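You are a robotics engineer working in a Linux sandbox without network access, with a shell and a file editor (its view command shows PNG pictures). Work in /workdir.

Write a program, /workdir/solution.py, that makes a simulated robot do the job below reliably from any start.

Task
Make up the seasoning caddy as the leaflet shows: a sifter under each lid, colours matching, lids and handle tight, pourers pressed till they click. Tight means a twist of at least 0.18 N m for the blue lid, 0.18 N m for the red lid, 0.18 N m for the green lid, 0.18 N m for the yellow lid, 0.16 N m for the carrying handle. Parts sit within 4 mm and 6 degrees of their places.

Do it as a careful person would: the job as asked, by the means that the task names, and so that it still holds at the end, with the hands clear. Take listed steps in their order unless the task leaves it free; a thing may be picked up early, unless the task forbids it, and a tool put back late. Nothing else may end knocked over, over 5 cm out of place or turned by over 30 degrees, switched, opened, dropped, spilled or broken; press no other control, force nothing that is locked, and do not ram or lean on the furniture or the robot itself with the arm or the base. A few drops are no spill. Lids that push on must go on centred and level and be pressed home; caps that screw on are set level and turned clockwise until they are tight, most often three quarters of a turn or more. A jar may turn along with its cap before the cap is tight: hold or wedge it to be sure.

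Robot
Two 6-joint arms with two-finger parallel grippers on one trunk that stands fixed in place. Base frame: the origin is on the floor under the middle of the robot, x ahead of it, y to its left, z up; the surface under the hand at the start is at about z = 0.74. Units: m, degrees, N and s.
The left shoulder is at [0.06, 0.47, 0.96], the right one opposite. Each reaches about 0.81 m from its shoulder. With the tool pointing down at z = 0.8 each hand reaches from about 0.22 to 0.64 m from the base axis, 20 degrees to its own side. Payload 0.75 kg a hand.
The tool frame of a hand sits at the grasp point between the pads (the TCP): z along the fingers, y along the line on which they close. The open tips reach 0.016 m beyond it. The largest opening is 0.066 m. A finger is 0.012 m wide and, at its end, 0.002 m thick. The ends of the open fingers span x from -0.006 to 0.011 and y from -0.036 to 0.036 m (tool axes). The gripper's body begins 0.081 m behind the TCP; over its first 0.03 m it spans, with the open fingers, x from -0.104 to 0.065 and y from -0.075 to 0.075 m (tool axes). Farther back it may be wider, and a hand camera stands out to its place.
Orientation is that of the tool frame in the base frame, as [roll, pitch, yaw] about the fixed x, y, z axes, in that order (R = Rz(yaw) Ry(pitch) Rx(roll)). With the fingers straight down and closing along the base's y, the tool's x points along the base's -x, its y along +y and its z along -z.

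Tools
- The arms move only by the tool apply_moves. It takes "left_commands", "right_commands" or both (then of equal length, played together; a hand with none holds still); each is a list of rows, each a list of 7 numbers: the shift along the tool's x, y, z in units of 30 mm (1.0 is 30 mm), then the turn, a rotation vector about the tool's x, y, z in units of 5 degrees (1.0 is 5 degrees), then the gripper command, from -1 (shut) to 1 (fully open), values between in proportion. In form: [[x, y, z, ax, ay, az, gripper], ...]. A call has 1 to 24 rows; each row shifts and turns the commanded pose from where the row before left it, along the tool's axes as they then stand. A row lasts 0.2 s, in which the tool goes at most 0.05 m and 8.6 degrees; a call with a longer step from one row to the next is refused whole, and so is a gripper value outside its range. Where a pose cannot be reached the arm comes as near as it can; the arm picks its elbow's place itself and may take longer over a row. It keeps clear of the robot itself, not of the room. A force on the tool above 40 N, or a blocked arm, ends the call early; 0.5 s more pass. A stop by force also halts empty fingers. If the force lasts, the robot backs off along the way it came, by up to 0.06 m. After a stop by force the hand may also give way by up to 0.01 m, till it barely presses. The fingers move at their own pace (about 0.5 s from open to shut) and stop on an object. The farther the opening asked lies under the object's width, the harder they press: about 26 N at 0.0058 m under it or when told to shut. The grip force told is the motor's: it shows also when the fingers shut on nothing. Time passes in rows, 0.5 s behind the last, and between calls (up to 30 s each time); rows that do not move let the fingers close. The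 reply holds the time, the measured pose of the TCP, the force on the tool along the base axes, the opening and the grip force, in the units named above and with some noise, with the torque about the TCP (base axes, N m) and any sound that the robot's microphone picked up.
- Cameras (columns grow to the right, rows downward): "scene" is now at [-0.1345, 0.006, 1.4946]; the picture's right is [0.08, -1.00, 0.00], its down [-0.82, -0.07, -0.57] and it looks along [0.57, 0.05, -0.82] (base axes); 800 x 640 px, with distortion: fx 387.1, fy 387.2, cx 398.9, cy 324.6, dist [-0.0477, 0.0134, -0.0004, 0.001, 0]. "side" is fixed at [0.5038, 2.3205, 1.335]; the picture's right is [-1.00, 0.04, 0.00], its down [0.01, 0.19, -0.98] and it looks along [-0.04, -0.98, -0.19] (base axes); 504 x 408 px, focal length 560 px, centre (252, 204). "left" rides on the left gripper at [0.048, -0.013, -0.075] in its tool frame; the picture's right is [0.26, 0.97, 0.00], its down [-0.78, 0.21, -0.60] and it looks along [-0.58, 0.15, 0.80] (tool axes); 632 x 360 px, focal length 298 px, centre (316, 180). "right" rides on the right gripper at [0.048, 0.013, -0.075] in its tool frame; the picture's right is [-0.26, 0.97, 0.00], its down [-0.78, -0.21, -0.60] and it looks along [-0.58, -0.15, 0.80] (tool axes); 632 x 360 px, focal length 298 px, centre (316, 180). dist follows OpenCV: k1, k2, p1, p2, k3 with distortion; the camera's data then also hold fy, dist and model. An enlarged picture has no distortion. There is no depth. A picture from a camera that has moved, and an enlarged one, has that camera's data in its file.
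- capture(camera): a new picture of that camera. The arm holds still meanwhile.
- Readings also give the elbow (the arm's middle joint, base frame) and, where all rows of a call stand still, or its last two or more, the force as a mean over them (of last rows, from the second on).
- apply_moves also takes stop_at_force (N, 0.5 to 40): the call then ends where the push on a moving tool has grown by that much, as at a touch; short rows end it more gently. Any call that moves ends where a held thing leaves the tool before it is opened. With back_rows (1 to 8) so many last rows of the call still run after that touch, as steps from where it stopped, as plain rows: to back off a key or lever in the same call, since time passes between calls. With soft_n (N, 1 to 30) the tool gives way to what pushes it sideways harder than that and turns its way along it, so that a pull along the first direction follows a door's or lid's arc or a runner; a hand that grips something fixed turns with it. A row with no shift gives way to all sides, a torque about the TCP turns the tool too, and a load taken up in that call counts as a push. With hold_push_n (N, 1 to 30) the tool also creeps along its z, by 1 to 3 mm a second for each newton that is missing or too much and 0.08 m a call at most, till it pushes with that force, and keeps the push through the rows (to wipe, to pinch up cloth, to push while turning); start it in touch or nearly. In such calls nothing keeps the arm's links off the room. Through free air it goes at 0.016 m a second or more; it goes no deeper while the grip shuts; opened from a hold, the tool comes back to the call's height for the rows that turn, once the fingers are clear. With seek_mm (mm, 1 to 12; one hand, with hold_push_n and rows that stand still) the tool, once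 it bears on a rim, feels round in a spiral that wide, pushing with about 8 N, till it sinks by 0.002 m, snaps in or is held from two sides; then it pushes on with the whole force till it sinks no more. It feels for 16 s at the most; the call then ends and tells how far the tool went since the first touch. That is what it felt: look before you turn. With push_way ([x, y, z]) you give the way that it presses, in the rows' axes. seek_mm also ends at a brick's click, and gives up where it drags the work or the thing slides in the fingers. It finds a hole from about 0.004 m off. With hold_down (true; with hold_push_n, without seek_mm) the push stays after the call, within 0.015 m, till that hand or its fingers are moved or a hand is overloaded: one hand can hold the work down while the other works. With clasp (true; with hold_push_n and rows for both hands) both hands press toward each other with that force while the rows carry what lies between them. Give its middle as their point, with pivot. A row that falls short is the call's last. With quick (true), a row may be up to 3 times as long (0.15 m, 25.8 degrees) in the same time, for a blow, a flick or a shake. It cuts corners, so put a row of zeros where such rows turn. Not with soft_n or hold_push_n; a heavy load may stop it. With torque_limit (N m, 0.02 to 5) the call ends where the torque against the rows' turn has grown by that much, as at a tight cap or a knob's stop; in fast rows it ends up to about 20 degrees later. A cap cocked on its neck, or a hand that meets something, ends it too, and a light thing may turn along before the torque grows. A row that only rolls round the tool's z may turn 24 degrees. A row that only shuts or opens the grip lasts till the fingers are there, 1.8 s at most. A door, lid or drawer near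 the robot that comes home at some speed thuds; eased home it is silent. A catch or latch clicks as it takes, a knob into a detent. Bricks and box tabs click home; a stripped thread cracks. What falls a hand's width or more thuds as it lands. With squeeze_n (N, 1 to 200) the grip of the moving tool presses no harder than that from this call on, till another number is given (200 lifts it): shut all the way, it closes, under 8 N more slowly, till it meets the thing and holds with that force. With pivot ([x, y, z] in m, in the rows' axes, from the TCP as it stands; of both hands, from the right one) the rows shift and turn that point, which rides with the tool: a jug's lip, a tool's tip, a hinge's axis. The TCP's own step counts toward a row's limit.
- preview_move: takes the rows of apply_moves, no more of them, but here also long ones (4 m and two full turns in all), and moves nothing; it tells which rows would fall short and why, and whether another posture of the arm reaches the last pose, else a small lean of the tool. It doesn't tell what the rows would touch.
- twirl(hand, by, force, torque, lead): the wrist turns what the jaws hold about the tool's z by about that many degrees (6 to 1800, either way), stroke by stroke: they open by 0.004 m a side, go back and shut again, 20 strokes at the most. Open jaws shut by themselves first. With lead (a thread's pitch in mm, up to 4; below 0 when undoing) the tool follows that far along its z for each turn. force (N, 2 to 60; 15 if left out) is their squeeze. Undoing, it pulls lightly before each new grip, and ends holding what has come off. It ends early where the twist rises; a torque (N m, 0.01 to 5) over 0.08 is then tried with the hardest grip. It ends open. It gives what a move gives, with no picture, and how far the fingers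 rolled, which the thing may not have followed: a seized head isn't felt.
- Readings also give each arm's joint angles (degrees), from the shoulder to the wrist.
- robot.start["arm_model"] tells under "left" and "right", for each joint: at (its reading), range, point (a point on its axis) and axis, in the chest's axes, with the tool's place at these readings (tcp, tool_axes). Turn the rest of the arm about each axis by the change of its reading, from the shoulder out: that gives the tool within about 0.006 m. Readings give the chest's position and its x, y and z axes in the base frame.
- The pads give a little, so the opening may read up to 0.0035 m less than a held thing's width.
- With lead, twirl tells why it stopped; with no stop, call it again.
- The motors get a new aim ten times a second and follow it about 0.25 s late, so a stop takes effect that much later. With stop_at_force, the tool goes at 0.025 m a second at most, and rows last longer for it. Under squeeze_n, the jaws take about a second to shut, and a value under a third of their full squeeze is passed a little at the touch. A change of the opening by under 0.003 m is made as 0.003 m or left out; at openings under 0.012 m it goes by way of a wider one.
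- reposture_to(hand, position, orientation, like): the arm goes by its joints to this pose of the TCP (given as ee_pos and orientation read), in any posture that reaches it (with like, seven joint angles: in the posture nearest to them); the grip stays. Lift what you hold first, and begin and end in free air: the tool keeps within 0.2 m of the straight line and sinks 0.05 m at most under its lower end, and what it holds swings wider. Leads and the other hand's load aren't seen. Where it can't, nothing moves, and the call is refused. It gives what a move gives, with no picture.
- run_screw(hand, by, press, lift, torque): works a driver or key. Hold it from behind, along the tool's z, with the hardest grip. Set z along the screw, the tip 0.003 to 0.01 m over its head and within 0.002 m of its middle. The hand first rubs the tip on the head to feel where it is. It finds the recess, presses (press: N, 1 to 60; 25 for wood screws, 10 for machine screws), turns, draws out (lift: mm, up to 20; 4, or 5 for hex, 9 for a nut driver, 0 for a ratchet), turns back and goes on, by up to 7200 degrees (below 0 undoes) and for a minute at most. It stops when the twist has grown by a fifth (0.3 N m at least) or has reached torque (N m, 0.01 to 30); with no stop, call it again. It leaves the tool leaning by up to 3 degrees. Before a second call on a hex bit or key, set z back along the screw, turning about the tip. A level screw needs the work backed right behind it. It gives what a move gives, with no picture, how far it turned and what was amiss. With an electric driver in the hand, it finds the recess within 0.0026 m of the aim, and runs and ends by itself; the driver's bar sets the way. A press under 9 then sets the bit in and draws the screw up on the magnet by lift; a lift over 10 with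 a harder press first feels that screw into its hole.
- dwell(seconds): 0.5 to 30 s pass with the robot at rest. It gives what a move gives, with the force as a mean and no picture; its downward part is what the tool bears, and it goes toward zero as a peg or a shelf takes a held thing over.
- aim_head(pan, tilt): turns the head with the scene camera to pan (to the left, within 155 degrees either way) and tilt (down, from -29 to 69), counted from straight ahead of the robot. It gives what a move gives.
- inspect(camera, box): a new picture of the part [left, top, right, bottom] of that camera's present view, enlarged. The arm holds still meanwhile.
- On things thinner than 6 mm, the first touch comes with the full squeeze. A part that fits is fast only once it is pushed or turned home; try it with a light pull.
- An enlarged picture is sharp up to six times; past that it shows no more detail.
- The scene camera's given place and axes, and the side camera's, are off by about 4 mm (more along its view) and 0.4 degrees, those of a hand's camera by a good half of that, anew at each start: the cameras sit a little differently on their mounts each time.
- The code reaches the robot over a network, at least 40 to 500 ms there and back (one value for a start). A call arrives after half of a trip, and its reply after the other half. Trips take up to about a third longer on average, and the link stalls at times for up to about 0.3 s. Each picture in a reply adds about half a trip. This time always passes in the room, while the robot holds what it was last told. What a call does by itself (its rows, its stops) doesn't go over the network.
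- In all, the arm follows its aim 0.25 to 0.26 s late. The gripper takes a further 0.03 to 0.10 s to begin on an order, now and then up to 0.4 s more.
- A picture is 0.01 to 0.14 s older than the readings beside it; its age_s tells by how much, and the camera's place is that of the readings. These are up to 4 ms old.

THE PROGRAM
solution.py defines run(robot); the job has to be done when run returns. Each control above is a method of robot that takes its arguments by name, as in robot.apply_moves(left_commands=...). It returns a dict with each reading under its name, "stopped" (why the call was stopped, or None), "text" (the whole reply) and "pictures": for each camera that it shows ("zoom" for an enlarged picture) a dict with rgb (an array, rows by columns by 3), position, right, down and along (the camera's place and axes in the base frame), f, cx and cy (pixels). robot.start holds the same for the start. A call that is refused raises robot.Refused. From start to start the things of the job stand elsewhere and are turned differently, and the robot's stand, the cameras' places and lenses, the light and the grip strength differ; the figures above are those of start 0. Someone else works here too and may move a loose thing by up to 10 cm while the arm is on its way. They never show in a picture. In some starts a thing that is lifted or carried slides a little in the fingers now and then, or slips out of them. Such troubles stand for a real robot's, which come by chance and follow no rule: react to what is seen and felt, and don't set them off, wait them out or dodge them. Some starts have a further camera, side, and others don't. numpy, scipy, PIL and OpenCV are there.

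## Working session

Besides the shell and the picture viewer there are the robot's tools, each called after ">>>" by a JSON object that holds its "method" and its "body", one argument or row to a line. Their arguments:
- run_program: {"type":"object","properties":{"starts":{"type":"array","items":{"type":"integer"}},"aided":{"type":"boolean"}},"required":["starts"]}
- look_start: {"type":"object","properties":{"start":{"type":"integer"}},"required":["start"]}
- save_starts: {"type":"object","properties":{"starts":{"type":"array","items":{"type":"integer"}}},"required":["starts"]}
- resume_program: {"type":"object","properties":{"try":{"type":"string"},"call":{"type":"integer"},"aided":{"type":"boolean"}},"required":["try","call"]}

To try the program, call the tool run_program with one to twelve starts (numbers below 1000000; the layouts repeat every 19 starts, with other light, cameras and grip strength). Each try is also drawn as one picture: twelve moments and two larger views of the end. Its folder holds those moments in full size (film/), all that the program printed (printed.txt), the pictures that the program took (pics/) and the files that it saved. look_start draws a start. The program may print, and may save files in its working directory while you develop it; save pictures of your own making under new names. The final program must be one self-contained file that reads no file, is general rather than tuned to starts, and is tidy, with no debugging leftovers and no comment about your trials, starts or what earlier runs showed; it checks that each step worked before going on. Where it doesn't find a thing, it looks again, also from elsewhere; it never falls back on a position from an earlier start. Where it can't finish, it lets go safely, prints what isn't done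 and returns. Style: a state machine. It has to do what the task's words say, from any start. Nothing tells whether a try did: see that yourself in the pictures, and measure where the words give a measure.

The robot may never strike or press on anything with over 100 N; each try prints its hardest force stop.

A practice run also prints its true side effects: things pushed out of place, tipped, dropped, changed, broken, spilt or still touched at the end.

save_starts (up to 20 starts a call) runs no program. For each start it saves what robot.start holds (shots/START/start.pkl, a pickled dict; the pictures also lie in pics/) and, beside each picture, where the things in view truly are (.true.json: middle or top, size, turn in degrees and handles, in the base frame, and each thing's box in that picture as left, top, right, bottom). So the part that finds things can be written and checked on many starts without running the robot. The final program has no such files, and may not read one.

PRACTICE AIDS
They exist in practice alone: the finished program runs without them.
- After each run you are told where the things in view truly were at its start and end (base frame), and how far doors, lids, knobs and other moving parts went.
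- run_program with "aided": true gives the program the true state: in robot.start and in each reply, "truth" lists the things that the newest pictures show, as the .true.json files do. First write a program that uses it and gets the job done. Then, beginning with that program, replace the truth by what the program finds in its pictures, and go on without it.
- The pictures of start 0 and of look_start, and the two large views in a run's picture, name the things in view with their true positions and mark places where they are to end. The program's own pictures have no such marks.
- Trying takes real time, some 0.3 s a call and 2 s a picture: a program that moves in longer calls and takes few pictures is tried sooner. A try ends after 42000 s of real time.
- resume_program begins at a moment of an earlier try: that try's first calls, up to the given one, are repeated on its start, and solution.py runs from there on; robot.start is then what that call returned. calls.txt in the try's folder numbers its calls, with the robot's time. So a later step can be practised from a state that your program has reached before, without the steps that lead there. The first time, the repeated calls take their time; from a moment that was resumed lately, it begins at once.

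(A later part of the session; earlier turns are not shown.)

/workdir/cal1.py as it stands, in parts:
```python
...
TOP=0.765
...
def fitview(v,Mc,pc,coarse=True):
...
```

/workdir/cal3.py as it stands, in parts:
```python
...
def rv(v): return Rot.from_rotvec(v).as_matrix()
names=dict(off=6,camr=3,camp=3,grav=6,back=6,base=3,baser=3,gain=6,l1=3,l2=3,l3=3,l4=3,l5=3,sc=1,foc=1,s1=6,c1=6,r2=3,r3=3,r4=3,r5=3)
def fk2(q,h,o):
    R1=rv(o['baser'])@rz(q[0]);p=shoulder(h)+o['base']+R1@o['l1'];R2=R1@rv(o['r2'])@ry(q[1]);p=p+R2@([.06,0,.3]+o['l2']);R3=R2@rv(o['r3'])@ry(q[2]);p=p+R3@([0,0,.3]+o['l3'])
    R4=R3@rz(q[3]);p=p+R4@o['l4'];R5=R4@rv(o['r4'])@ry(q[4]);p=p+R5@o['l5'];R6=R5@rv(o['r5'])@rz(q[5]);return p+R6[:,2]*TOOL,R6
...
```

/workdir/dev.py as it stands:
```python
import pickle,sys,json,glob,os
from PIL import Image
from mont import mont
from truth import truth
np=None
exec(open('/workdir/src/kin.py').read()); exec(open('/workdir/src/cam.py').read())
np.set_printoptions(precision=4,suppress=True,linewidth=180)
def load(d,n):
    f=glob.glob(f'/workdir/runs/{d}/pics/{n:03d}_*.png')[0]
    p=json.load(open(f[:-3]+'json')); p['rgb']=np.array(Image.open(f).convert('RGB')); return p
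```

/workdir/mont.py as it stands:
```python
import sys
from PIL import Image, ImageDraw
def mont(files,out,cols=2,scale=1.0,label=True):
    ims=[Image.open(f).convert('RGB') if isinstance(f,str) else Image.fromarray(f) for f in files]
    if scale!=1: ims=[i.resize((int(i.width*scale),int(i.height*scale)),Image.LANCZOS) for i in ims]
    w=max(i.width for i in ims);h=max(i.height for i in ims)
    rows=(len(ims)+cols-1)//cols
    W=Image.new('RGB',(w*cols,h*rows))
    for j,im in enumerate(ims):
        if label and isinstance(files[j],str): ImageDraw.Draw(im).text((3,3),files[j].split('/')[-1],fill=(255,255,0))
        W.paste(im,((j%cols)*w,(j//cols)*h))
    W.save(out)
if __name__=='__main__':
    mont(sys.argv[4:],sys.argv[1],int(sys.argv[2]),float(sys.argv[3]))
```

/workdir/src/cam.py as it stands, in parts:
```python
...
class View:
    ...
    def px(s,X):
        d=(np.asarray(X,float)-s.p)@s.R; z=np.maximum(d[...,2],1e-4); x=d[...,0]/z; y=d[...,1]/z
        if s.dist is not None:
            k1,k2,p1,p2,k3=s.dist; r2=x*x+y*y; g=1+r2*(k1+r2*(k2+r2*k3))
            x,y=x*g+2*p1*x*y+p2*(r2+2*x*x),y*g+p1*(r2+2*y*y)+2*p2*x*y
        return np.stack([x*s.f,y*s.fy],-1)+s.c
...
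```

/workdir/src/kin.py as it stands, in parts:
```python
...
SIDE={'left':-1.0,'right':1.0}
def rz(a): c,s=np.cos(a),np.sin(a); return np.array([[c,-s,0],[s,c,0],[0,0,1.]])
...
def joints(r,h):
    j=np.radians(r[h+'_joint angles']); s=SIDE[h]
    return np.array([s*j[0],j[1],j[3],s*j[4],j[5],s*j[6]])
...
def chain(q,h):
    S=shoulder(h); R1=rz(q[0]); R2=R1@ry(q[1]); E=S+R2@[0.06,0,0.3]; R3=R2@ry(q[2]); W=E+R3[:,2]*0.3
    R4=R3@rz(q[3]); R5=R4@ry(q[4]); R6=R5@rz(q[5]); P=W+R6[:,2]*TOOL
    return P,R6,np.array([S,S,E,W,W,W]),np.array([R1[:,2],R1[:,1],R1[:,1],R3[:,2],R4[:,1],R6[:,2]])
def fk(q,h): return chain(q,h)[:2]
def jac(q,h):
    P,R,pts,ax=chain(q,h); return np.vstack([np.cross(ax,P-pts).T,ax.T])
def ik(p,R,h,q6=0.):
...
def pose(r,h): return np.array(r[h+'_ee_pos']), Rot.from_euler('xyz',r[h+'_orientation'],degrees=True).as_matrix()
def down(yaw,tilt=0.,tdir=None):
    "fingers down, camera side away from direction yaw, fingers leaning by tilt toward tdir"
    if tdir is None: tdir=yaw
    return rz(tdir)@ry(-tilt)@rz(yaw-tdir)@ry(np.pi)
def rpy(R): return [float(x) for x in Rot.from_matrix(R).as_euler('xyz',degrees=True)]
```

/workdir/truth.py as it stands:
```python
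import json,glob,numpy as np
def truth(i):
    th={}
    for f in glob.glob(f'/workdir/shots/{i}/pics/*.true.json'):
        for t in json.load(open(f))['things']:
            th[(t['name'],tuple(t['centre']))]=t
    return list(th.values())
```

View /workdir/tmp/a.png

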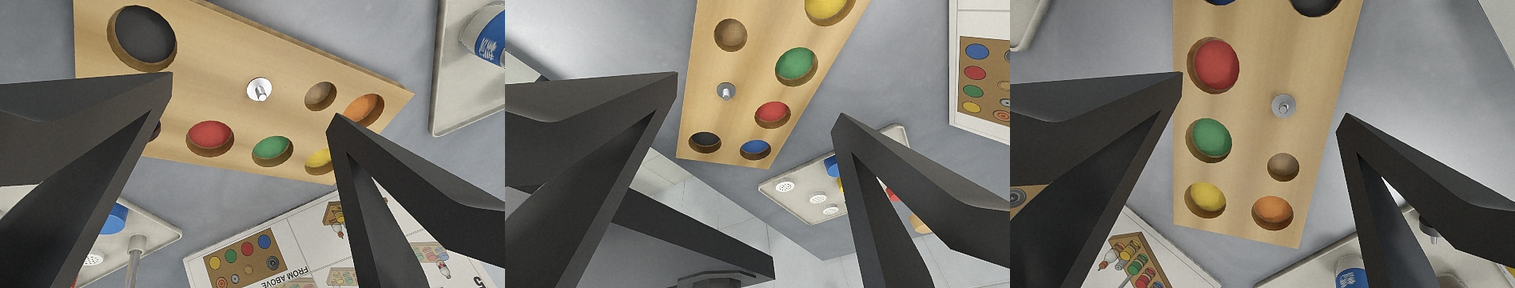

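```bash
cd /workdir; cat > exp/e2.py <<'EOF'
import pickle
def rows_to(p0,R0,p1,R1,g,step=.03,rot=6):
    d=Rot.from_matrix(R0.T@R1).as_rotvec(); n=int(max(1,np.ceil(np.linalg.norm(p1-p0)/step),np.ceil(np.degrees(np.linalg.norm(d))/rot)))
    out=[];R=R0
    for k in range(n):
        out.append([*(R.T@(p1-p0)/n/.03),*(np.degrees(d)/n/5),g]); R=R@Rot.from_rotvec(d/n).as_matrix()
    return [[float(x) for x in r] for r in out]
def run(robot):
    log=[('start',robot.start),None]
    h='left'
    robot.reposture_to(hand='right',position=[0.25,-0.62,1.05],orientation=[180,0,160])
    def P(rad,az,z=.93): return np.array([.06+rad*np.cos(np.radians(az)),.47+rad*np.sin(np.radians(az)),z])
    R=down(np.radians(-55)); p=P(.5,-55)
    robot.reposture_to(hand=h,position=p.tolist(),orientation=rpy(R))
    for rad,az in [(.52,-55),(.54,-55),(.55,-55),(.56,-55),(.565,-55),(.57,-55),(.575,-55),(.58,-55),(.58,-53),(.58,-55),(.58,-57),(.58,-55),(.57,-55),(.56,-55),(.55,-55),(.54,-55),(.54,-53),(.54,-55),(.54,-57),(.54,-55),(.54,-45),(.54,-55),(.54,-65),(.54,-55),(.58,-45),(.58,-55),(.58,-65),(.58,-55),(.5,-55)]:
        p1=P(rad,az); r=robot.apply_moves(left_commands=rows_to(p,R,p1,R,1)); p=p1
        r=robot.dwell(seconds=.5)
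        c=robot.capture(camera=h); log.append((h,r,c['pictures'][h],p,R,ik(p,R,h)))
    pickle.dump(log,open('log.pkl','wb'))
EOF
cat src/kin.py exp/e2.py > solution.py; python3 -c "
from dev import *
ims=[]
for i in range(12):
    s=pickle.load(open(f'shots/{i}/start.pkl','rb'));p=s['pictures']['left'];v=View(p);tp,R=pose(s,'left')
    print(i,p['f'],p['cx'],p['cy'],s['left_grip_width'],(R.T@(v.p-tp)*1000).round(1),np.degrees(Rot.from_matrix(R.T@v.R).as_rotvec()).round(2))
    im=cv2.resize(p['rgb'][40:200,170:470],None,fx=1.7,fy=1.7)
    for y in(-.033,.033):
      for x in (-.006,.006):
        u=(v.px(tp+R@[x,y,.016])-[170,40]+.5)*1.7;cv2.circle(im,(int(u[0]),int(u[1])),2,(255,0,255),-1)
    ims.append(im)
mont(ims,'tmp/a.png',3)
"
```

```text
0 298.3 316.0 180.0 0.0659 [ 47.  -12.6 -75.3] [-31.12 -23.91  72.5 ]
1 298.3 316.0 180.0 0.0661 [ 48.7 -12.8 -75.2] [-31.09 -24.09  72.43]
2 298.3 316.0 180.0 0.0659 [ 47.4 -13.5 -75.4] [-31.13 -23.87  72.39]
3 298.3 316.0 180.0 0.0661 [ 48.1 -14.  -75.7] [-31.16 -24.08  72.34]
4 298.3 316.0 180.0 0.066 [ 48.  -12.  -75.2] [-31.31 -23.98  72.49]
5 298.3 316.0 180.0 0.0659 [ 47.9 -13.6 -75.5] [-31.38 -23.99  72.53]
6 298.3 316.0 180.0 0.0659 [ 46.9 -13.5 -75.6] [-31.11 -23.91  72.4 ]
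7 298.3 316.0 180.0 0.066 [ 47.6 -12.  -75. ] [-31.16 -24.04  72.39]
8 298.3 316.0 180.0 0.066 [ 48.5 -12.1 -75.5] [-31.16 -23.98  72.29]
9 298.3 316.0 180.0 0.0659 [ 48.4 -12.9 -75.4] [-31.1  -23.92  72.57]
10 298.3 316.0 180.0 0.066 [ 47.2 -13.7 -75.4] [-31.16 -23.91  72.41]
11 298.3 316.0 180.0 0.0661 [ 47.9 -13.7 -75.3] [-31.26 -24.07  72.41]
```

>>> {"method": "run_program", "body": {
  "starts": [13],
  "aided": true
}}

```text
start 13: the program ran to its end; ended at 107 s after 89 calls; force stops 0; side effects: none; picture: runs/005_start13/film.png
truly, at the start (base frame, m): bamboo caddy middle [0.448, -0.03, 0.761], turned 41.0 degrees; salt jar middle [0.488, 0.205, 0.779], turned -90.0 degrees; sifter middle [0.377, -0.275, 0.749], turned -86.0 degrees; chilli jar middle [0.442, 0.393, 0.779], turned -164.0 degrees; sifter middle [0.414, -0.369, 0.749], turned -72.0 degrees; pepper jar middle [0.413, 0.29, 0.779], turned 165.0 degrees; sifter middle [0.555, -0.37, 0.749], turned -98.0 degrees; cumin jar middle [0.324, 0.278, 0.775], turned -134.0 degrees; sifter middle [0.419, -0.447, 0.749], turned 88.0 degrees; soy cruet middle [0.578, 0.29, 0.796], turned -90.0 degrees; vinegar cruet middle [0.578, 0.375, 0.796], turned -90.0 degrees; toothpick holder middle [0.506, 0.337, 0.774], turned 1.0 degrees; blue lid middle [0.488, -0.265, 0.755], turned -84.0 degrees; red lid middle [0.574, -0.455, 0.755], turned 42.0 degrees; green lid middle [0.48, -0.452, 0.755], turned -86.0 degrees; yellow lid middle [0.49, -0.343, 0.755], turned 91.0 degrees
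truly, at the end (base frame, m): bamboo caddy middle [0.448, -0.03, 0.761], turned 41.0 degrees; salt jar middle [0.488, 0.205, 0.779], turned -90.0 degrees; sifter middle [0.377, -0.275, 0.749], turned -86.0 degrees; chilli jar middle [0.442, 0.393, 0.779], turned -164.0 degrees; sifter middle [0.414, -0.369, 0.749], turned -72.0 degrees; pepper jar middle [0.413, 0.29, 0.779], turned 165.0 degrees; sifter middle [0.555, -0.37, 0.749], turned -98.0 degrees; cumin jar middle [0.324, 0.278, 0.775], turned -134.0 degrees; sifter middle [0.419, -0.447, 0.749], turned 88.0 degrees; soy cruet middle [0.578, 0.29, 0.796], turned -90.0 degrees; vinegar cruet middle [0.578, 0.375, 0.796], turned -90.0 degrees; toothpick holder middle [0.506, 0.337, 0.774], turned 1.0 degrees; blue lid middle [0.488, -0.265, 0.755], turned -84.0 degrees; red lid middle [0.574, -0.455, 0.755], turned 42.0 degrees; green lid middle [0.48, -0.452, 0.755], turned -86.0 degrees; yellow lid middle [0.49, -0.343, 0.755], turned 91.0 degrees
```

View /workdir/tmp/a.png

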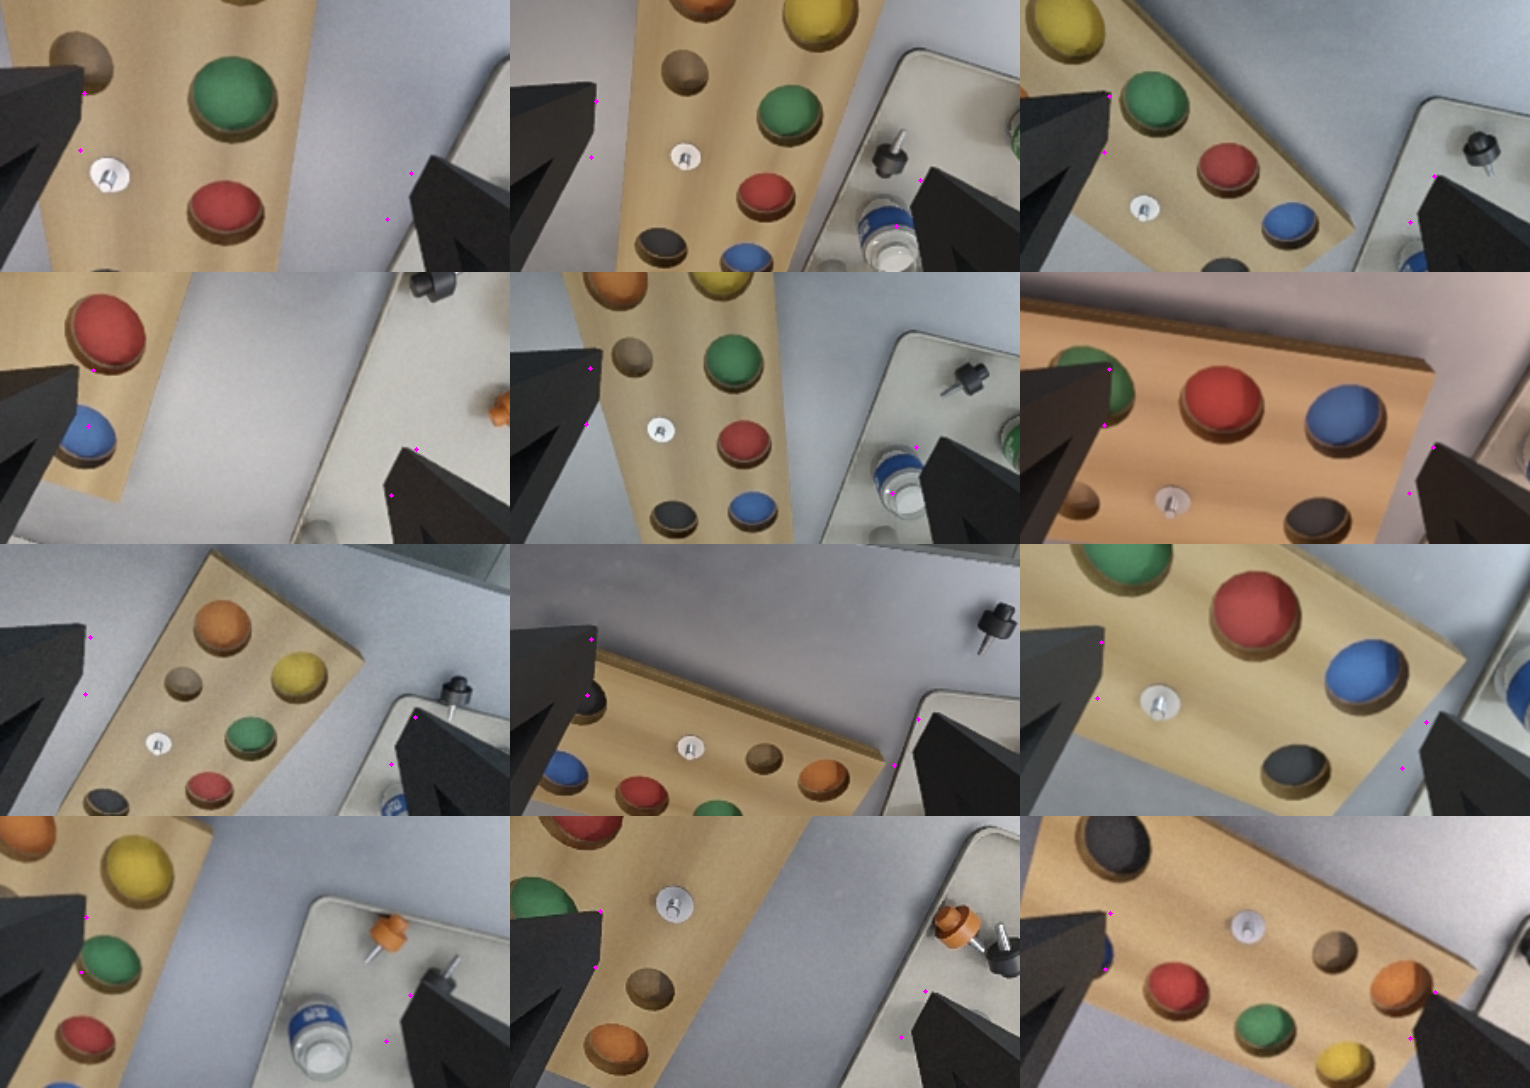

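```bash
cd /workdir; cat > tmp/t.py <<'EOF'
import sys;sys.path.insert(0,'/workdir')
from cal1 import *
from cal3 import fk2,names,rv
L=pickle.load(open(f'runs/005_start13/log.pkl','rb'))
c=[t for t in L[0][1]['truth'] if 'caddy' in t['name']][0];Mc=rz(np.radians(c['yaw']));pc=np.array([*c['centre'][:2],TOP])
o={k:np.zeros(n) for k,n in names.items()};o['off']=np.radians([.9,.16,-.49,-6.09,-1.34,-.83]);o['base']=np.array([-5.8,6.7,-.2])/1e3;o['baser']=np.radians([-.3,.03,.9])
for x in L[2:]:
    v=View(x[2]);R0=v.R.copy();p0=v.p.copy();h='left';p,R=pose(x[1],h);q=joints(x[1],h)
    p1,R1=fk(q,h);p2,R2=fk2(q+o['off'],h,o);Rt=R2@R1.T@R;pt=p+p2-p1
    v.R=Rt@rv(np.radians([-31.2,-24,72.45]))@rv(np.radians([-.05,.37,-.1]));v.p=pt+Rt@np.array([47.8-1.5,-12.3-1.3,-75.3+5.1])/1e3
    R0=v.R.copy();p0=v.p.copy()
    f=fitview(v,Mc,pc,False);d=v.R.T@(pc-v.p);e=p0+R0@d-pc
    print(np.degrees(q).round(0),f['n'],(rz(q[0]).T@e*1000).round(1),np.degrees(rz(q[0]).T@Rot.from_matrix(R0@v.R.T).as_rotvec()).round(2),np.degrees(x[5]-q).round(2),x[1]['left_mean force'])
EOF
python3 tmp/t.py
```

```text
[-55.  36.  63.   0.  82.  -0.] 316 [-0.1 -0.4  0.2] [ 0.   -0.03 -0.02] [ 0.3  -0.6  -0.91 -0.1  -0.1   0.3 ] [-8.47, 11.14, -1.9]
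[-55.  41.  54.   0.  87.  -0.] 329 [ 0.1 -0.5  0.1] [-0.   -0.02 -0.07] [ 0.3  -0.75 -0.55 -0.1  -0.3   0.3 ] [-9.54, 13.09, -2.14]
[-55.  44.  48.   0.  89.  -0.] 337 [ 0.5 -0.5  0. ] [ 0.03 -0.05 -0.07] [ 0.2  -0.99 -0.34 -0.1  -0.37  0.3 ] [-10.36, 13.91, -2.46]
[-55.  48.  42.   0.  92.  -0.] 340 [ 0.3 -0.3  0.1] [ 0.06 -0.06 -0.13] [ 0.2  -0.97 -0.36 -0.1  -0.37  0.2 ] [-11.19, 15.26, -3.01]
[-55.  50.  38.   0.  94.  -0.] 347 [ 0.6 -0.3 -0.1] [ 0.04 -0.01 -0.16] [ 0.2  -0.7  -0.77 -0.1  -0.23  0.2 ] [-11.7, 15.66, -3.04]
[-55.  52.  34.   0.  96.  -0.] 350 [ 0.8 -0.4  0.2] [ 0.05  0.01 -0.24] [ 0.2  -0.63 -0.98 -0.1  -0.1   0.2 ] [-11.98, 16.52, -3.03]
[-55.  55.  28.   0.  99.  -0.] 345 [0.7 2.7 0.4] [ 0.06 -0.01 -0.12] [-0.1  -1.13  0.05 -0.1  -0.62  0.2 ] [-10.34, 14.56, -2.26]
[-55.  60.  19.   0. 103.  -0.] 99 [-1.7  4.5  2.7] [-0.14  0.55  1.5 ] [-0.1  -1.3   0.38 -0.1  -0.68  0.2 ] [-8.19, 11.78, -1.28]
[-53.  60.  19.   0. 103.   2.] 91 [-1.5  7.4 -0.1] [ 0.07 -1.14  1.56] [ 0.2  -1.5   0.78 -0.1  -0.68  0.3 ] [-0.48, -0.36, 1.3]
[-55.  60.  19.   0. 103.   0.] 98 [-0.3  3.4 -2.9] [ 0.18 -2.59  1.53] [ 0.   -1.6   0.58 -0.1  -0.68 -0.2 ] [-1.92, 2.84, -0.16]
[-57.  60.  20.   0. 102.  -2.] 120 [  0.   12.5 -10.4] [ 0.86 -6.96  1.33] [ 0.1  -1.6   0.08 -0.1  -0.28 -0.3 ] [5.24, -8.1, 1.25]
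[-55.  60.  20.   0. 102.  -0.] 119 [-0.3 12.7 -9.1] [ 0.72 -6.61  1.43] [ 0.1  -1.6  -0.02 -0.1  -0.28  0.4 ] [2.37, -4.36, 0.18]
[-55.  54.  33.   0.  96.  -0.] 342 [ 0.7 -0.5 -0.2] [ 0.04 -0.03 -0.26] [ 0.1  -2.63  0.52 -0.2  -0.5   0.3 ] [12.18, -18.32, 0.75]
[-55.  49.  41.   0.  92.  -0.] 330 [ 0.1 -0.5 -0.3] [-0.   -0.01 -0.16] [ 0.1  -2.47  0.24 -0.2  -0.37  0.4 ] [12.35, -17.92, 0.83]
[-55.  46.  48.   0.  89.  -0.] 326 [ 0.2 -0.5 -0.5] [ 0.01 -0.03 -0.1 ] [ 0.1  -2.39  0.26 -0.2  -0.37  0.4 ] [11.35, -16.76, 0.24]
[-55.  43.  53.   0.  87.  -0.] 323 [ 0.2 -0.6 -0.1] [-0.01 -0.03 -0.09] [ 0.1  -2.35  0.55 -0.2  -0.6   0.4 ] [10.68, -15.57, 0.45]
[-53.  43.  53.   0.  87.   2.] 319 [ 0.1 -0.6 -0.2] [-0.01 -0.   -0.1 ] [ 0.1  -2.35  0.35 -0.2  -0.5   0.4 ] [10.83, -14.9, 0.28]
[-55.  43.  53.   0.  86.   0.] 322 [ 0.3 -0.3 -0.1] [ 0.02 -0.03 -0.07] [-0.1  -2.15 -0.15 -0.2  -0.2  -0.2 ] [10.39, -14.44, 0.05]
[-57.  43.  53.   0.  86.  -2.] 312 [ 0.  -0.5 -0. ] [ 0.07 -0.   -0.05] [-0.1  -2.05 -0.25 -0.2  -0.1  -0.2 ] [9.67, -13.84, 0.14]
[-55.  42.  53.   0.  86.  -0.] 320 [ 0.2 -0.6 -0.1] [ 0.01  0.01 -0.11] [ 0.2  -1.95 -0.25 -0.2  -0.2   0.4 ] [5.46, -8.71, -1.16]
[-45.  42.  54.   0.  86.  10.] 331 [-0.1 -0.3  0. ] [ 0.07 -0.07 -0.12] [ 0.2  -1.55 -0.85 -0.2  -0.1   0.5 ] [-3.72, 3.43, -3.59]
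[-55.  42.  54.   0.  86.   0.] 319 [ 0.  -0.4 -0.2] [ 0.03  0.02 -0.14] [ 0.   -1.55 -0.85 -0.2  -0.2  -0.2 ] [-0.04, 1.17, -2.39]
[-65.  42.  54.   0.  87. -10.] 288 [ 0.1 -0.6 -0.5] [ 0.05 -0.03 -0.02] [-0.1  -1.45 -0.75 -0.1  -0.3  -0.2 ] [-3.47, 7.87, -3.24]
[-55.  42.  54.   0.  86.  -0.] 321 [ 0.3 -0.5 -0.2] [ 0.05 -0.02 -0.09] [ 0.   -1.45 -0.65 -0.2  -0.1   0.3 ] [-0.66, 0.52, -1.59]
[-45.  60.  18.   0. 103.  10.] 63 [-8.7 -1.9 27.7] [ 0.35 11.78  1.65] [ 0.   -2.    1.68 -0.1  -1.38  0.4 ] [-8.74, 8.84, -1.03]
[-55.  60.  18.   0. 104.   0.] 84 [-2.3 -3.9  7.5] [-0.5   2.88  1.75] [ 0.   -2.3   2.28 -0.1  -1.68 -0.2 ] [-6.79, 10.26, -0.65]
[-65.  59.  20.   0. 103. -10.] 109 [  1.   19.  -18.9] [  2.9  -10.44   1.42] [ 0.1  -1.2   0.28 -0.1  -0.78 -0.3 ] [-5.97, 12.81, -1.09]
[-55.  60.  19.   0. 103.  -0.] 98 [-0.9  6.5 -2.1] [ 0.16 -2.22  1.5 ] [ 0.1  -1.3   0.38 -0.1  -0.78  0.4 ] [-8.53, 11.42, -1.19]
[-55.  33.  71.   0.  79.  -0.] 308 [-0.4 -0.6 -0.2] [-0.01  0.09  0.02] [ 0.1  -1.92 -1.12 -0.2  -0.17  0.3 ] [-0.27, -0.24, -4.6]
```

```bash
cd /workdir; sed -i 's/f=fitview(v,Mc,pc,False);/f=fitview(v,Mc,pc,q[2]<.5);/; s/^for x in L\[2:\]:/for x in L[6:14]+L[26:30]:/' tmp/t.py; cat >> tmp/t.py <<'EOF'
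    Rtrue=v.R@R0.T@Rt; ptrue=v.p+v.R@R0.T@(pt-p0)
    qt=ik(ptrue,Rtrue,h)
    print('      true-read',(rz(q[0]).T@(ptrue-p)*1000).round(1),np.degrees(rz(q[0]).T@Rot.from_matrix(Rtrue@R.T).as_rotvec()).round(2),None if qt is None else np.degrees(qt-q).round(2))
EOF
python3 tmp/t.py | cut -c1-110
```

```text
[-55.  50.  38.   0.  94.  -0.] 347 [ 0.6 -0.3 -0.1] [ 0.04 -0.01 -0.16] [ 0.2  -0.7  -0.77 -0.1  -0.23  0.2 ]
      true-read [-2.6 -4.2  4.2] [-6.29 -1.94  2.63] [ 1.84 -3.7   6.25 -6.33 -4.52 -0.72]
[-55.  52.  34.   0.  96.  -0.] 350 [ 0.8 -0.4  0.2] [ 0.05  0.01 -0.24] [ 0.2  -0.63 -0.98 -0.1  -0.1   0.2 ]
      true-read [-2.9 -4.   3.9] [-6.29 -1.97  2.5 ] [ 1.87 -4.15  7.22 -6.33 -4.97 -0.72]
[-55.  55.  28.   0.  99.  -0.] 345 [0.7 2.7 0.4] [ 0.06 -0.01 -0.12] [-0.1  -1.13  0.05 -0.1  -0.62  0.2 ] [-
      true-read [-3.1 -6.5  3.7] [-6.27 -1.94  2.06] [ 1.55 -5.07  9.27 -6.31 -6.09 -0.7 ]
[-55.  60.  19.   0. 103.  -0.] 349 [-3.3 19.9  1.3] [ 0.01 -0.18  1.53] [-0.1  -1.3   0.38 -0.1  -0.68  0.2 ]
      true-read [ -0.3 -21.9   2.9] [-6.18 -1.68 -0.02] [-0.06 -5.09  9.6  -6.23 -6.23 -0.65]
[-53.  60.  19.   0. 103.   2.] 340 [-3.1 19.7  1.6] [ 0.   -0.14  1.59] [ 0.2  -1.5   0.78 -0.1  -0.68  0.3 ]
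      true-read [ -0.2 -21.4   2.5] [-6.18 -1.71 -0.1 ] [ 0.03 -5.19  9.88 -6.18 -6.44 -0.67]
[-55.  60.  19.   0. 103.   0.] 351 [-3.5 19.6  1.4] [-0.04 -0.17  1.54] [ 0.   -1.6   0.58 -0.1  -0.68 -0.2 ]
      true-read [ -0.2 -21.7   2.7] [-6.13 -1.7  -0.02] [ 0.03 -5.17  9.66 -6.16 -6.31 -0.64]
[-57.  60.  20.   0. 102.  -2.] 346 [-3.4 17.3  1.3] [-0.   -0.14  1.36] [ 0.1  -1.6   0.08 -0.1  -0.28 -0.3 ]
      true-read [ -0.6 -19.8   2.9] [-6.17 -1.74  0.21] [ 0.14 -5.19  9.82 -6.16 -6.39 -0.69]
[-55.  60.  20.   0. 102.  -0.] 348 [-3.3 18.   1.6] [ 0.02 -0.12  1.43] [ 0.1  -1.6  -0.02 -0.1  -0.28  0.4 ]
      true-read [ -0.4 -20.1   2.5] [-6.19 -1.75  0.14] [ 0.11 -5.19  9.73 -6.14 -6.32 -0.65]
[-45.  60.  18.   0. 103.  10.] 304 [-1.1 22.3  1.7] [-0.07 -0.1   1.78] [ 0.   -2.    1.68 -0.1  -1.38  0.4 ]
      true-read [  0.3 -22.8   2.1] [-6.12 -1.71 -0.34] [-0.1  -5.09  9.69 -6.18 -6.34 -0.62]
[-55.  60.  18.   0. 104.   0.] 354 [-4.3 21.7  1.5] [-0.04 -0.16  1.78] [ 0.   -2.3   2.28 -0.1  -1.68 -0.2 ]
      true-read [  0.2 -23.5   2.6] [-6.11 -1.7  -0.37] [-0.26 -5.23  9.87 -6.15 -6.38 -0.68]
[-65.  59.  20.   0. 103. -10.] 261 [-5.7 17.4  1.5] [ 0.02 -0.14  1.47] [ 0.1  -1.2   0.28 -0.1  -0.78 -0.3 ]
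      true-read [ -0.6 -21.3   3. ] [-6.15 -1.76  0.04] [-0.03 -5.33  9.97 -6.16 -6.49 -0.74]
[-55.  60.  19.   0. 103.  -0.] 350 [-3.5 19.7  1.5] [-0.05 -0.17  1.52] [ 0.1  -1.3   0.38 -0.1  -0.78  0.4 ]
      true-read [ -0.2 -21.9   2.6] [-6.12 -1.7  -0.01] [-0.05 -5.12  9.64 -6.17 -6.35 -0.64]
```

```bash
cd /workdir
cat > exp/e3.py <<'EOF'
import pickle
def rows_to(p0,R0,p1,R1,g,step=.03,rot=6):
    d=Rot.from_matrix(R0.T@R1).as_rotvec(); n=int(max(1,np.ceil(np.linalg.norm(p1-p0)/step),np.ceil(np.degrees(np.linalg.norm(d))/rot)))
    out=[];R=R0
    for k in range(n):
        out.append([*(R.T@(p1-p0)/n/.03),*(np.degrees(d)/n/5),g]); R=R@Rot.from_rotvec(d/n).as_matrix()
    return [[float(x) for x in r] for r in out]
def run(robot):
    c=[t for t in robot.start['truth'] if 'caddy' in t['name']][0]
    W=np.array(c['centre'])+rz(np.radians(c['yaw']))@[-.108,-.038,0]
    h='left'
    robot.reposture_to(hand='right',position=[0.25,-0.62,1.05],orientation=[180,0,160])
    R=down(np.radians(-40)); p=W+[0,0,.1]
    robot.reposture_to(hand=h,position=p.tolist(),orientation=rpy(R))
    robot.apply_moves(left_commands=[[0,0,0,0,0,0,-1]])
    for d in ([0,0,-.078],[-.04,0,0],[-.04,0,0],[-.04,0,0],[-.04,0,0],[0,0,.1]):
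        r=robot.apply_moves(left_commands=rows_to(p,R,p+d,R,-1,.005)); p=p+d
        print(p,r['left_ee_pos'],r['left_force'],r['stopped'],robot.capture(camera='scene')['truth'][0])
EOF
cat src/kin.py exp/e3.py > solution.py
```

```text
(no output)
```

>>> {"method": "run_program", "body": {
  "starts": [16],
  "aided": true
}}

```text
start 16: the program ran to its end; ended at 22 s after 15 calls; force stops 0; side effects: none; picture: runs/006_start16/film.png
truly, at the start (base frame, m): bamboo caddy middle [0.531, 0.006, 0.761], turned -88.0 degrees; salt jar middle [0.538, 0.255, 0.779], turned -90.0 degrees; sifter middle [0.44, -0.208, 0.749], turned -93.0 degrees; chilli jar middle [0.451, 0.409, 0.779], turned 48.0 degrees; sifter middle [0.634, -0.331, 0.749], turned -98.0 degrees; pepper jar middle [0.448, 0.34, 0.779], turned -90.0 degrees; sifter middle [0.415, -0.399, 0.749], turned 140.0 degrees; cumin jar middle [0.373, 0.231, 0.775], turned 88.0 degrees; sifter middle [0.437, -0.276, 0.749], turned 118.0 degrees; soy cruet middle [0.628, 0.34, 0.796], turned -90.0 degrees; vinegar cruet middle [0.628, 0.425, 0.796], turned -90.0 degrees; toothpick holder middle [0.605, 0.245, 0.774], turned -78.0 degrees; blue lid middle [0.529, -0.227, 0.755], turned -93.0 degrees; red lid middle [0.604, -0.401, 0.755], turned -93.0 degrees; green lid middle [0.519, -0.397, 0.755], turned -93.0 degrees; yellow lid middle [0.524, -0.312, 0.755], turned -93.0 degrees
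truly, at the end (base frame, m): bamboo caddy middle [0.441, 0.041, 0.761], turned -63.0 degrees; salt jar middle [0.538, 0.255, 0.779], turned -90.0 degrees; sifter middle [0.44, -0.208, 0.749], turned -93.0 degrees; chilli jar middle [0.451, 0.409, 0.779], turned 48.0 degrees; sifter middle [0.634, -0.331, 0.749], turned -98.0 degrees; pepper jar middle [0.448, 0.34, 0.779], turned -90.0 degrees; sifter middle [0.415, -0.399, 0.749], turned 140.0 degrees; cumin jar middle [0.373, 0.231, 0.775], turned 88.0 degrees; sifter middle [0.437, -0.276, 0.749], turned 118.0 degrees; soy cruet middle [0.628, 0.34, 0.796], turned -90.0 degrees; vinegar cruet middle [0.628, 0.425, 0.796], turned -90.0 degrees; toothpick holder middle [0.605, 0.245, 0.774], turned -78.0 degrees; blue lid middle [0.529, -0.227, 0.755], turned -93.0 degrees; red lid middle [0.604, -0.401, 0.755], turned -93.0 degrees; green lid middle [0.519, -0.397, 0.755], turned -93.0 degrees; yellow lid middle [0.524, -0.312, 0.755], turned -93.0 degrees
[0.489254   0.11260803 0.783     ] [0.4868, 0.1142, 0.7777] [2.5, -1.1, 3.0] None {'name': 'bamboo caddy', 'centre': [0.531, 0.006, 0.761], 'size': [0.3, 0.15, 0.042], 'yaw': -88.0, 'tilt': 0, 'foot_top_z': [0.74, 0.782]}
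[0.449254   0.11260803 0.783     ] [0.4548, 0.1219, 0.7714] [11.6, -7.7, -1.4] None {'name': 'bamboo caddy', 'centre': [0.519, 0.01, 0.761], 'size': [0.3, 0.15, 0.042], 'yaw': -84.0, 'tilt': 0, 'foot_top_z': [0.74, 0.782]}
[0.409254   0.11260803 0.783     ] [0.418, 0.121, 0.7758] [11.7, -6.6, 2.0] None {'name': 'bamboo caddy', 'centre': [0.499, 0.018, 0.761], 'size': [0.3, 0.15, 0.042], 'yaw': -77.0, 'tilt': 0, 'foot_top_z': [0.74, 0.782]}
[0.369254   0.11260803 0.783     ] [0.3799, 0.1187, 0.7776] [10.4, -6.3, 1.9] None {'name': 'bamboo caddy', 'centre': [0.475, 0.027, 0.761], 'size': [0.3, 0.15, 0.042], 'yaw': -70.0, 'tilt': 0, 'foot_top_z': [0.74, 0.782]}
[0.329254   0.11260803 0.783     ] [0.3419, 0.1181, 0.7787] [9.1, -5.9, 2.1] None {'name': 'bamboo caddy', 'centre': [0.449, 0.037, 0.761], 'size': [0.3, 0.15, 0.042], 'yaw': -63.0, 'tilt': 0, 'foot_top_z': [0.74, 0.782]}
[0.329254   0.11260803 0.883     ] [0.3266, 0.1207, 0.8634] [0.3, 0.7, -5.3] None {'name': 'bamboo caddy', 'centre': [0.441, 0.041, 0.761], 'size': [0.3, 0.15, 0.042], 'yaw': -63.0, 'tilt': 0, 'foot_top_z': [0.74, 0.782]}
```

```bash
cd /workdir; cat > tmp/t.py <<'EOF'
import sys;sys.path.insert(0,'/workdir')
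from dev import *
def basis(q):
    P,R,pts,ax=chain(q,'left');S,E,W=pts[0],pts[2],pts[3]
    B=np.zeros((6,5))
    for k,(v,last) in enumerate([(E-S,1),(W-E,2),(R[:,2],5),(R[:,0],5)]):
        for j in range(1,last+1): B[j,k]=ax[j]@np.cross(v,[0,0,9.81])
    return B[:,:4]
for st in (0,8,13):
  D=pickle.load(open(f'tmp/cal{st}.pkl','rb'))
  for h in SIDE:
    A=[];T=[];E=[];Bs=[]
    for f in D:
        if f['h']!=h: continue
        q=f['q'];J=jac(q,h);T.append(J.T@np.r_[f['F'],f['Tq']]);E.append(f['qc']-q);Bs.append(basis(q))
    T=np.array(T);E=np.array(E);Bs=np.array(Bs)
    out=[]
    for j in range(6):
        X=np.c_[-T[:,j],Bs[:,j],np.ones(len(T))];c,*_=np.linalg.lstsq(X,E[:,j],rcond=1e-6)
        out.append('K %.0f r %.2f |tau| %.2f..%.2f'%(1/c[0],np.degrees((X@c-E[:,j]).std()),*np.percentile(T[:,j],[10,90])))
        if st==0 and h=='left': print(j,c[1:]/c[0])
    print(st,h,' ; '.join(out))
for f in D[:12]:
    print(np.degrees(f['qc']-f['q']).round(2),(jac(f['q'],f['h']).T@np.r_[f['F'],f['Tq']]).round(2))
EOF
python3 tmp/t.py
```

```text
0 [0.     0.     0.     0.     0.0913]
1 [-0.506  -2.4096 -0.3839  0.0716 -5.349 ]
2 [  0.      -2.8509  -0.3207   0.2272 -13.1767]
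3 [ 0.      0.     -0.8174  0.1335 -0.1007]
4 [-0.     -0.     -1.1021  0.9491  1.5088]
5 [-0.      0.     -0.     -0.0083 -0.0151]
0 left K 1276 r 0.25 |tau| -1.18..0.84 ; K -108 r 0.44 |tau| -0.15..2.15 ; K 542 r 0.30 |tau| -3.34..4.37 ; K -550 r 0.12 |tau| -0.23..0.20 ; K -3359 r 0.22 |tau| -2.59..3.73 ; K 18 r 0.19 |tau| -0.15..0.14
0 right K 387 r 0.19 |tau| -0.93..0.86 ; K -255 r 0.53 |tau| -0.79..2.08 ; K 525 r 0.22 |tau| -3.29..4.13 ; K -11352 r 0.16 |tau| -0.21..0.25 ; K 9813 r 0.19 |tau| -2.66..3.37 ; K 21 r 0.22 |tau| -0.12..0.12
8 left K 1221 r 0.24 |tau| -1.07..0.97 ; K -180 r 0.56 |tau| -0.02..1.89 ; K 443 r 0.21 |tau| -2.96..3.80 ; K -794 r 0.17 |tau| -0.23..0.35 ; K -1397 r 0.17 |tau| -2.10..3.00 ; K 18 r 0.21 |tau| -0.12..0.14
8 right K 523 r 0.22 |tau| -0.59..0.69 ; K -180 r 0.57 |tau| -0.46..1.60 ; K 532 r 0.28 |tau| -3.52..4.04 ; K -1048 r 0.11 |tau| -0.27..0.22 ; K -5793 r 0.23 |tau| -2.78..2.98 ; K 17 r 0.14 |tau| -0.10..0.10
13 left K 1739 r 0.24 |tau| -1.02..0.87 ; K -342 r 0.53 |tau| -0.29..2.33 ; K 453 r 0.17 |tau| -3.41..4.36 ; K -550 r 0.17 |tau| -0.23..0.20 ; K -3516 r 0.15 |tau| -2.76..3.71 ; K 15 r 0.14 |tau| -0.13..0.12
13 right K 409 r 0.21 |tau| -0.78..0.85 ; K -261 r 0.55 |tau| -0.60..1.95 ; K 466 r 0.24 |tau| -3.42..4.15 ; K 191 r 0.16 |tau| -0.27..0.26 ; K -9926 r 0.18 |tau| -2.57..3.37 ; K 19 r 0.19 |tau| -0.12..0.10
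[-0.06 -0.62 -0.72 -0.53 -0.1   0.41] [-1.26  0.38  2.81  0.47  2.3  -0.08]
[-0.2  -0.61 -0.78 -0.16  0.05  0.49] [-1.1   2.06  4.02  0.04  3.85 -0.12]
[-0.13 -2.11 -0.    0.51 -0.18 -0.29] [-1.75  0.17 -3.14  0.28 -2.9   0.01]
[ 0.24 -1.66  0.08 -0.13 -0.54 -0.44] [ 0.2   0.45 -2.51 -0.05 -1.49  0.15]
[-0.3  -0.67 -0.65  0.02 -0.45  0.16] [ 0.43  0.95  3.48 -0.07  2.18 -0.1 ]
[ 0.3  -1.68 -0.07  0.07 -0.19  0.19] [-0.52  0.41 -2.65 -0.1  -1.61 -0.06]
[-0.26 -0.7  -0.77  0.32 -0.21 -0.62] [ 0.87  1.38  3.96 -0.05  2.82  0.11]
[ 0.25 -1.87 -0.15  0.24  0.07  0.32] [-0.73 -0.05 -3.21 -0.07 -2.29 -0.12]
[ 0.08 -0.64 -0.75 -0.41 -0.12  0.29] [-0.22  0.81  3.03  0.09  2.1  -0.03]
[-0.18 -1.88 -0.93  0.38  0.01 -0.49] [-0.07  2.61  1.64 -0.21  0.12  0.07]
[-0.3  -0.74 -0.68  0.21 -0.08 -0.4 ] [ 1.22  1.53  3.41 -0.    3.04  0.11]
[ 0.22 -1.84  0.05 -0.38 -0.28  0.26] [ 0.49  0.23 -2.84 -0.25 -1.94 -0.07]
```

```bash
cd /workdir; cat > tmp/t.py <<'EOF'
import sys;sys.path.insert(0,'/workdir')
from dev import *
def basis(q):
    P,R,pts,ax=chain(q,'left');S,E,W=pts[0],pts[2],pts[3]
    B=np.zeros((6,5))
    for k,(v,last) in enumerate([(E-S,1),(W-E,2),(R[:,2],5),(R[:,0],5)]):
        for j in range(1,last+1): B[j,k]=ax[j]@np.cross(v,[0,0,9.81])
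    return B[:,:4]
def tau(f):
    P,R,pts,ax=chain(f['q'],f['h']);return np.r_[np.cross(ax[:3],pts[3]-pts[:3])@f['F'],ax[3:]@f['Tq']]
for st in (0,8,13):
  D=pickle.load(open(f'tmp/cal{st}.pkl','rb'))
  for h in SIDE:
    A=[];T=[];E=[];Bs=[]
    for f in D:
        if f['h']!=h: continue
        q=f['q'];T.append(tau(f));E.append(f['qc']-q);Bs.append(basis(q))
    T=np.array(T);E=np.array(E);Bs=np.array(Bs)
    out=[]
    for j in range(6):
        X=np.c_[-T[:,j],Bs[:,j],np.ones(len(T))];c,*_=np.linalg.lstsq(X,E[:,j],rcond=1e-6)
        out.append('K %.0f r %.2f |tau| %.2f..%.2f'%(1/c[0],np.degrees((X@c-E[:,j]).std()),*np.percentile(T[:,j],[10,90])))
        if st==0 and h=='left': print(j,c[1:]/c[0])
    print(st,h,' ; '.join(out))
for f in D[:12]:
    print(np.degrees(f['qc']-f['q']).round(2),tau(f).round(2))
EOF
python3 tmp/t.py
```

```text
0 [ 0.      0.      0.      0.     -0.0051]
1 [ 0.6741  1.4546  0.0909 -0.0279  2.9008]
2 [ -0.      -2.9129  -0.2767   0.1048 -10.2661]
3 [ 0.      0.      0.2457 -0.0399  0.0123]
4 [-0.     -0.      0.8066 -0.4856  0.3312]
5 [ 0.      0.     -0.     -0.0083 -0.0151]
0 left K 66 r 0.12 |tau| -0.35..0.32 ; K 147 r 0.14 |tau| -1.48..2.45 ; K 158 r 0.33 |tau| -1.03..0.99 ; K 175 r 0.12 |tau| -0.09..0.09 ; K 1393 r 0.23 |tau| -0.11..0.14 ; K 18 r 0.19 |tau| -0.15..0.14
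0 right K 76 r 0.12 |tau| -0.33..0.31 ; K 156 r 0.12 |tau| -1.45..2.50 ; K 137 r 0.21 |tau| -0.95..1.16 ; K 65 r 0.15 |tau| -0.11..0.11 ; K 8935 r 0.19 |tau| -0.10..0.11 ; K 21 r 0.22 |tau| -0.12..0.12
8 left K 68 r 0.14 |tau| -0.23..0.31 ; K 144 r 0.13 |tau| -1.50..2.41 ; K 154 r 0.28 |tau| -0.93..1.15 ; K 86 r 0.16 |tau| -0.13..0.13 ; K 110 r 0.19 |tau| -0.12..0.12 ; K 18 r 0.21 |tau| -0.12..0.14
8 right K 72 r 0.11 |tau| -0.36..0.31 ; K 147 r 0.13 |tau| -1.44..2.37 ; K 147 r 0.29 |tau| -0.99..1.12 ; K 101 r 0.11 |tau| -0.11..0.08 ; K 1852 r 0.23 |tau| -0.09..0.12 ; K 17 r 0.14 |tau| -0.10..0.10
13 left K 64 r 0.10 |tau| -0.35..0.29 ; K 150 r 0.08 |tau| -1.53..2.50 ; K 139 r 0.19 |tau| -1.00..1.28 ; K 53 r 0.15 |tau| -0.08..0.10 ; K 153 r 0.15 |tau| -0.09..0.12 ; K 15 r 0.14 |tau| -0.13..0.12
13 right K 76 r 0.10 |tau| -0.34..0.35 ; K 144 r 0.14 |tau| -1.41..2.28 ; K 127 r 0.23 |tau| -1.03..1.04 ; K 44 r 0.14 |tau| -0.13..0.10 ; K 768 r 0.18 |tau| -0.11..0.13 ; K 19 r 0.19 |tau| -0.12..0.10
[-0.06 -0.62 -0.72 -0.53 -0.1   0.41] [ 0.1  -1.54  0.9   0.08  0.1  -0.08]
[-0.2  -0.61 -0.78 -0.16  0.05  0.49] [-0.02 -1.63  0.33 -0.02 -0.08 -0.12]
[-0.13 -2.11 -0.    0.51 -0.18 -0.29] [ 0.02  2.47 -0.83 -0.06  0.1   0.01]
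[ 0.24 -1.66  0.08 -0.13 -0.54 -0.44] [-0.12  1.93 -1.02  0.16  0.17  0.15]
[-0.3  -0.67 -0.65  0.02 -0.45  0.16] [ 0.18 -1.22  1.3  -0.08 -0.09 -0.1 ]
[ 0.3  -1.68 -0.07  0.07 -0.19  0.19] [-0.37  2.01 -1.06 -0.05  0.12 -0.06]
[-0.26 -0.7  -0.77  0.32 -0.21 -0.62] [ 0.4  -1.4   1.18 -0.03 -0.06  0.11]
[ 0.25 -1.87 -0.15  0.24  0.07  0.32] [-0.29  2.19 -0.96 -0.11  0.13 -0.12]
[ 0.08 -0.64 -0.75 -0.41 -0.12  0.29] [-0.05 -1.28  0.94  0.05  0.09 -0.03]
[-0.18 -1.88 -0.93  0.38  0.01 -0.49] [ 0.02  2.46  1.49 -0.04 -0.06  0.07]
[-0.3  -0.74 -0.68  0.21 -0.08 -0.4 ] [ 0.44 -1.41  0.47 -0.06 -0.03  0.11]
[ 0.22 -1.84  0.05 -0.38 -0.28  0.26] [-0.21  2.06 -1.01  0.03  0.1  -0.07]
```

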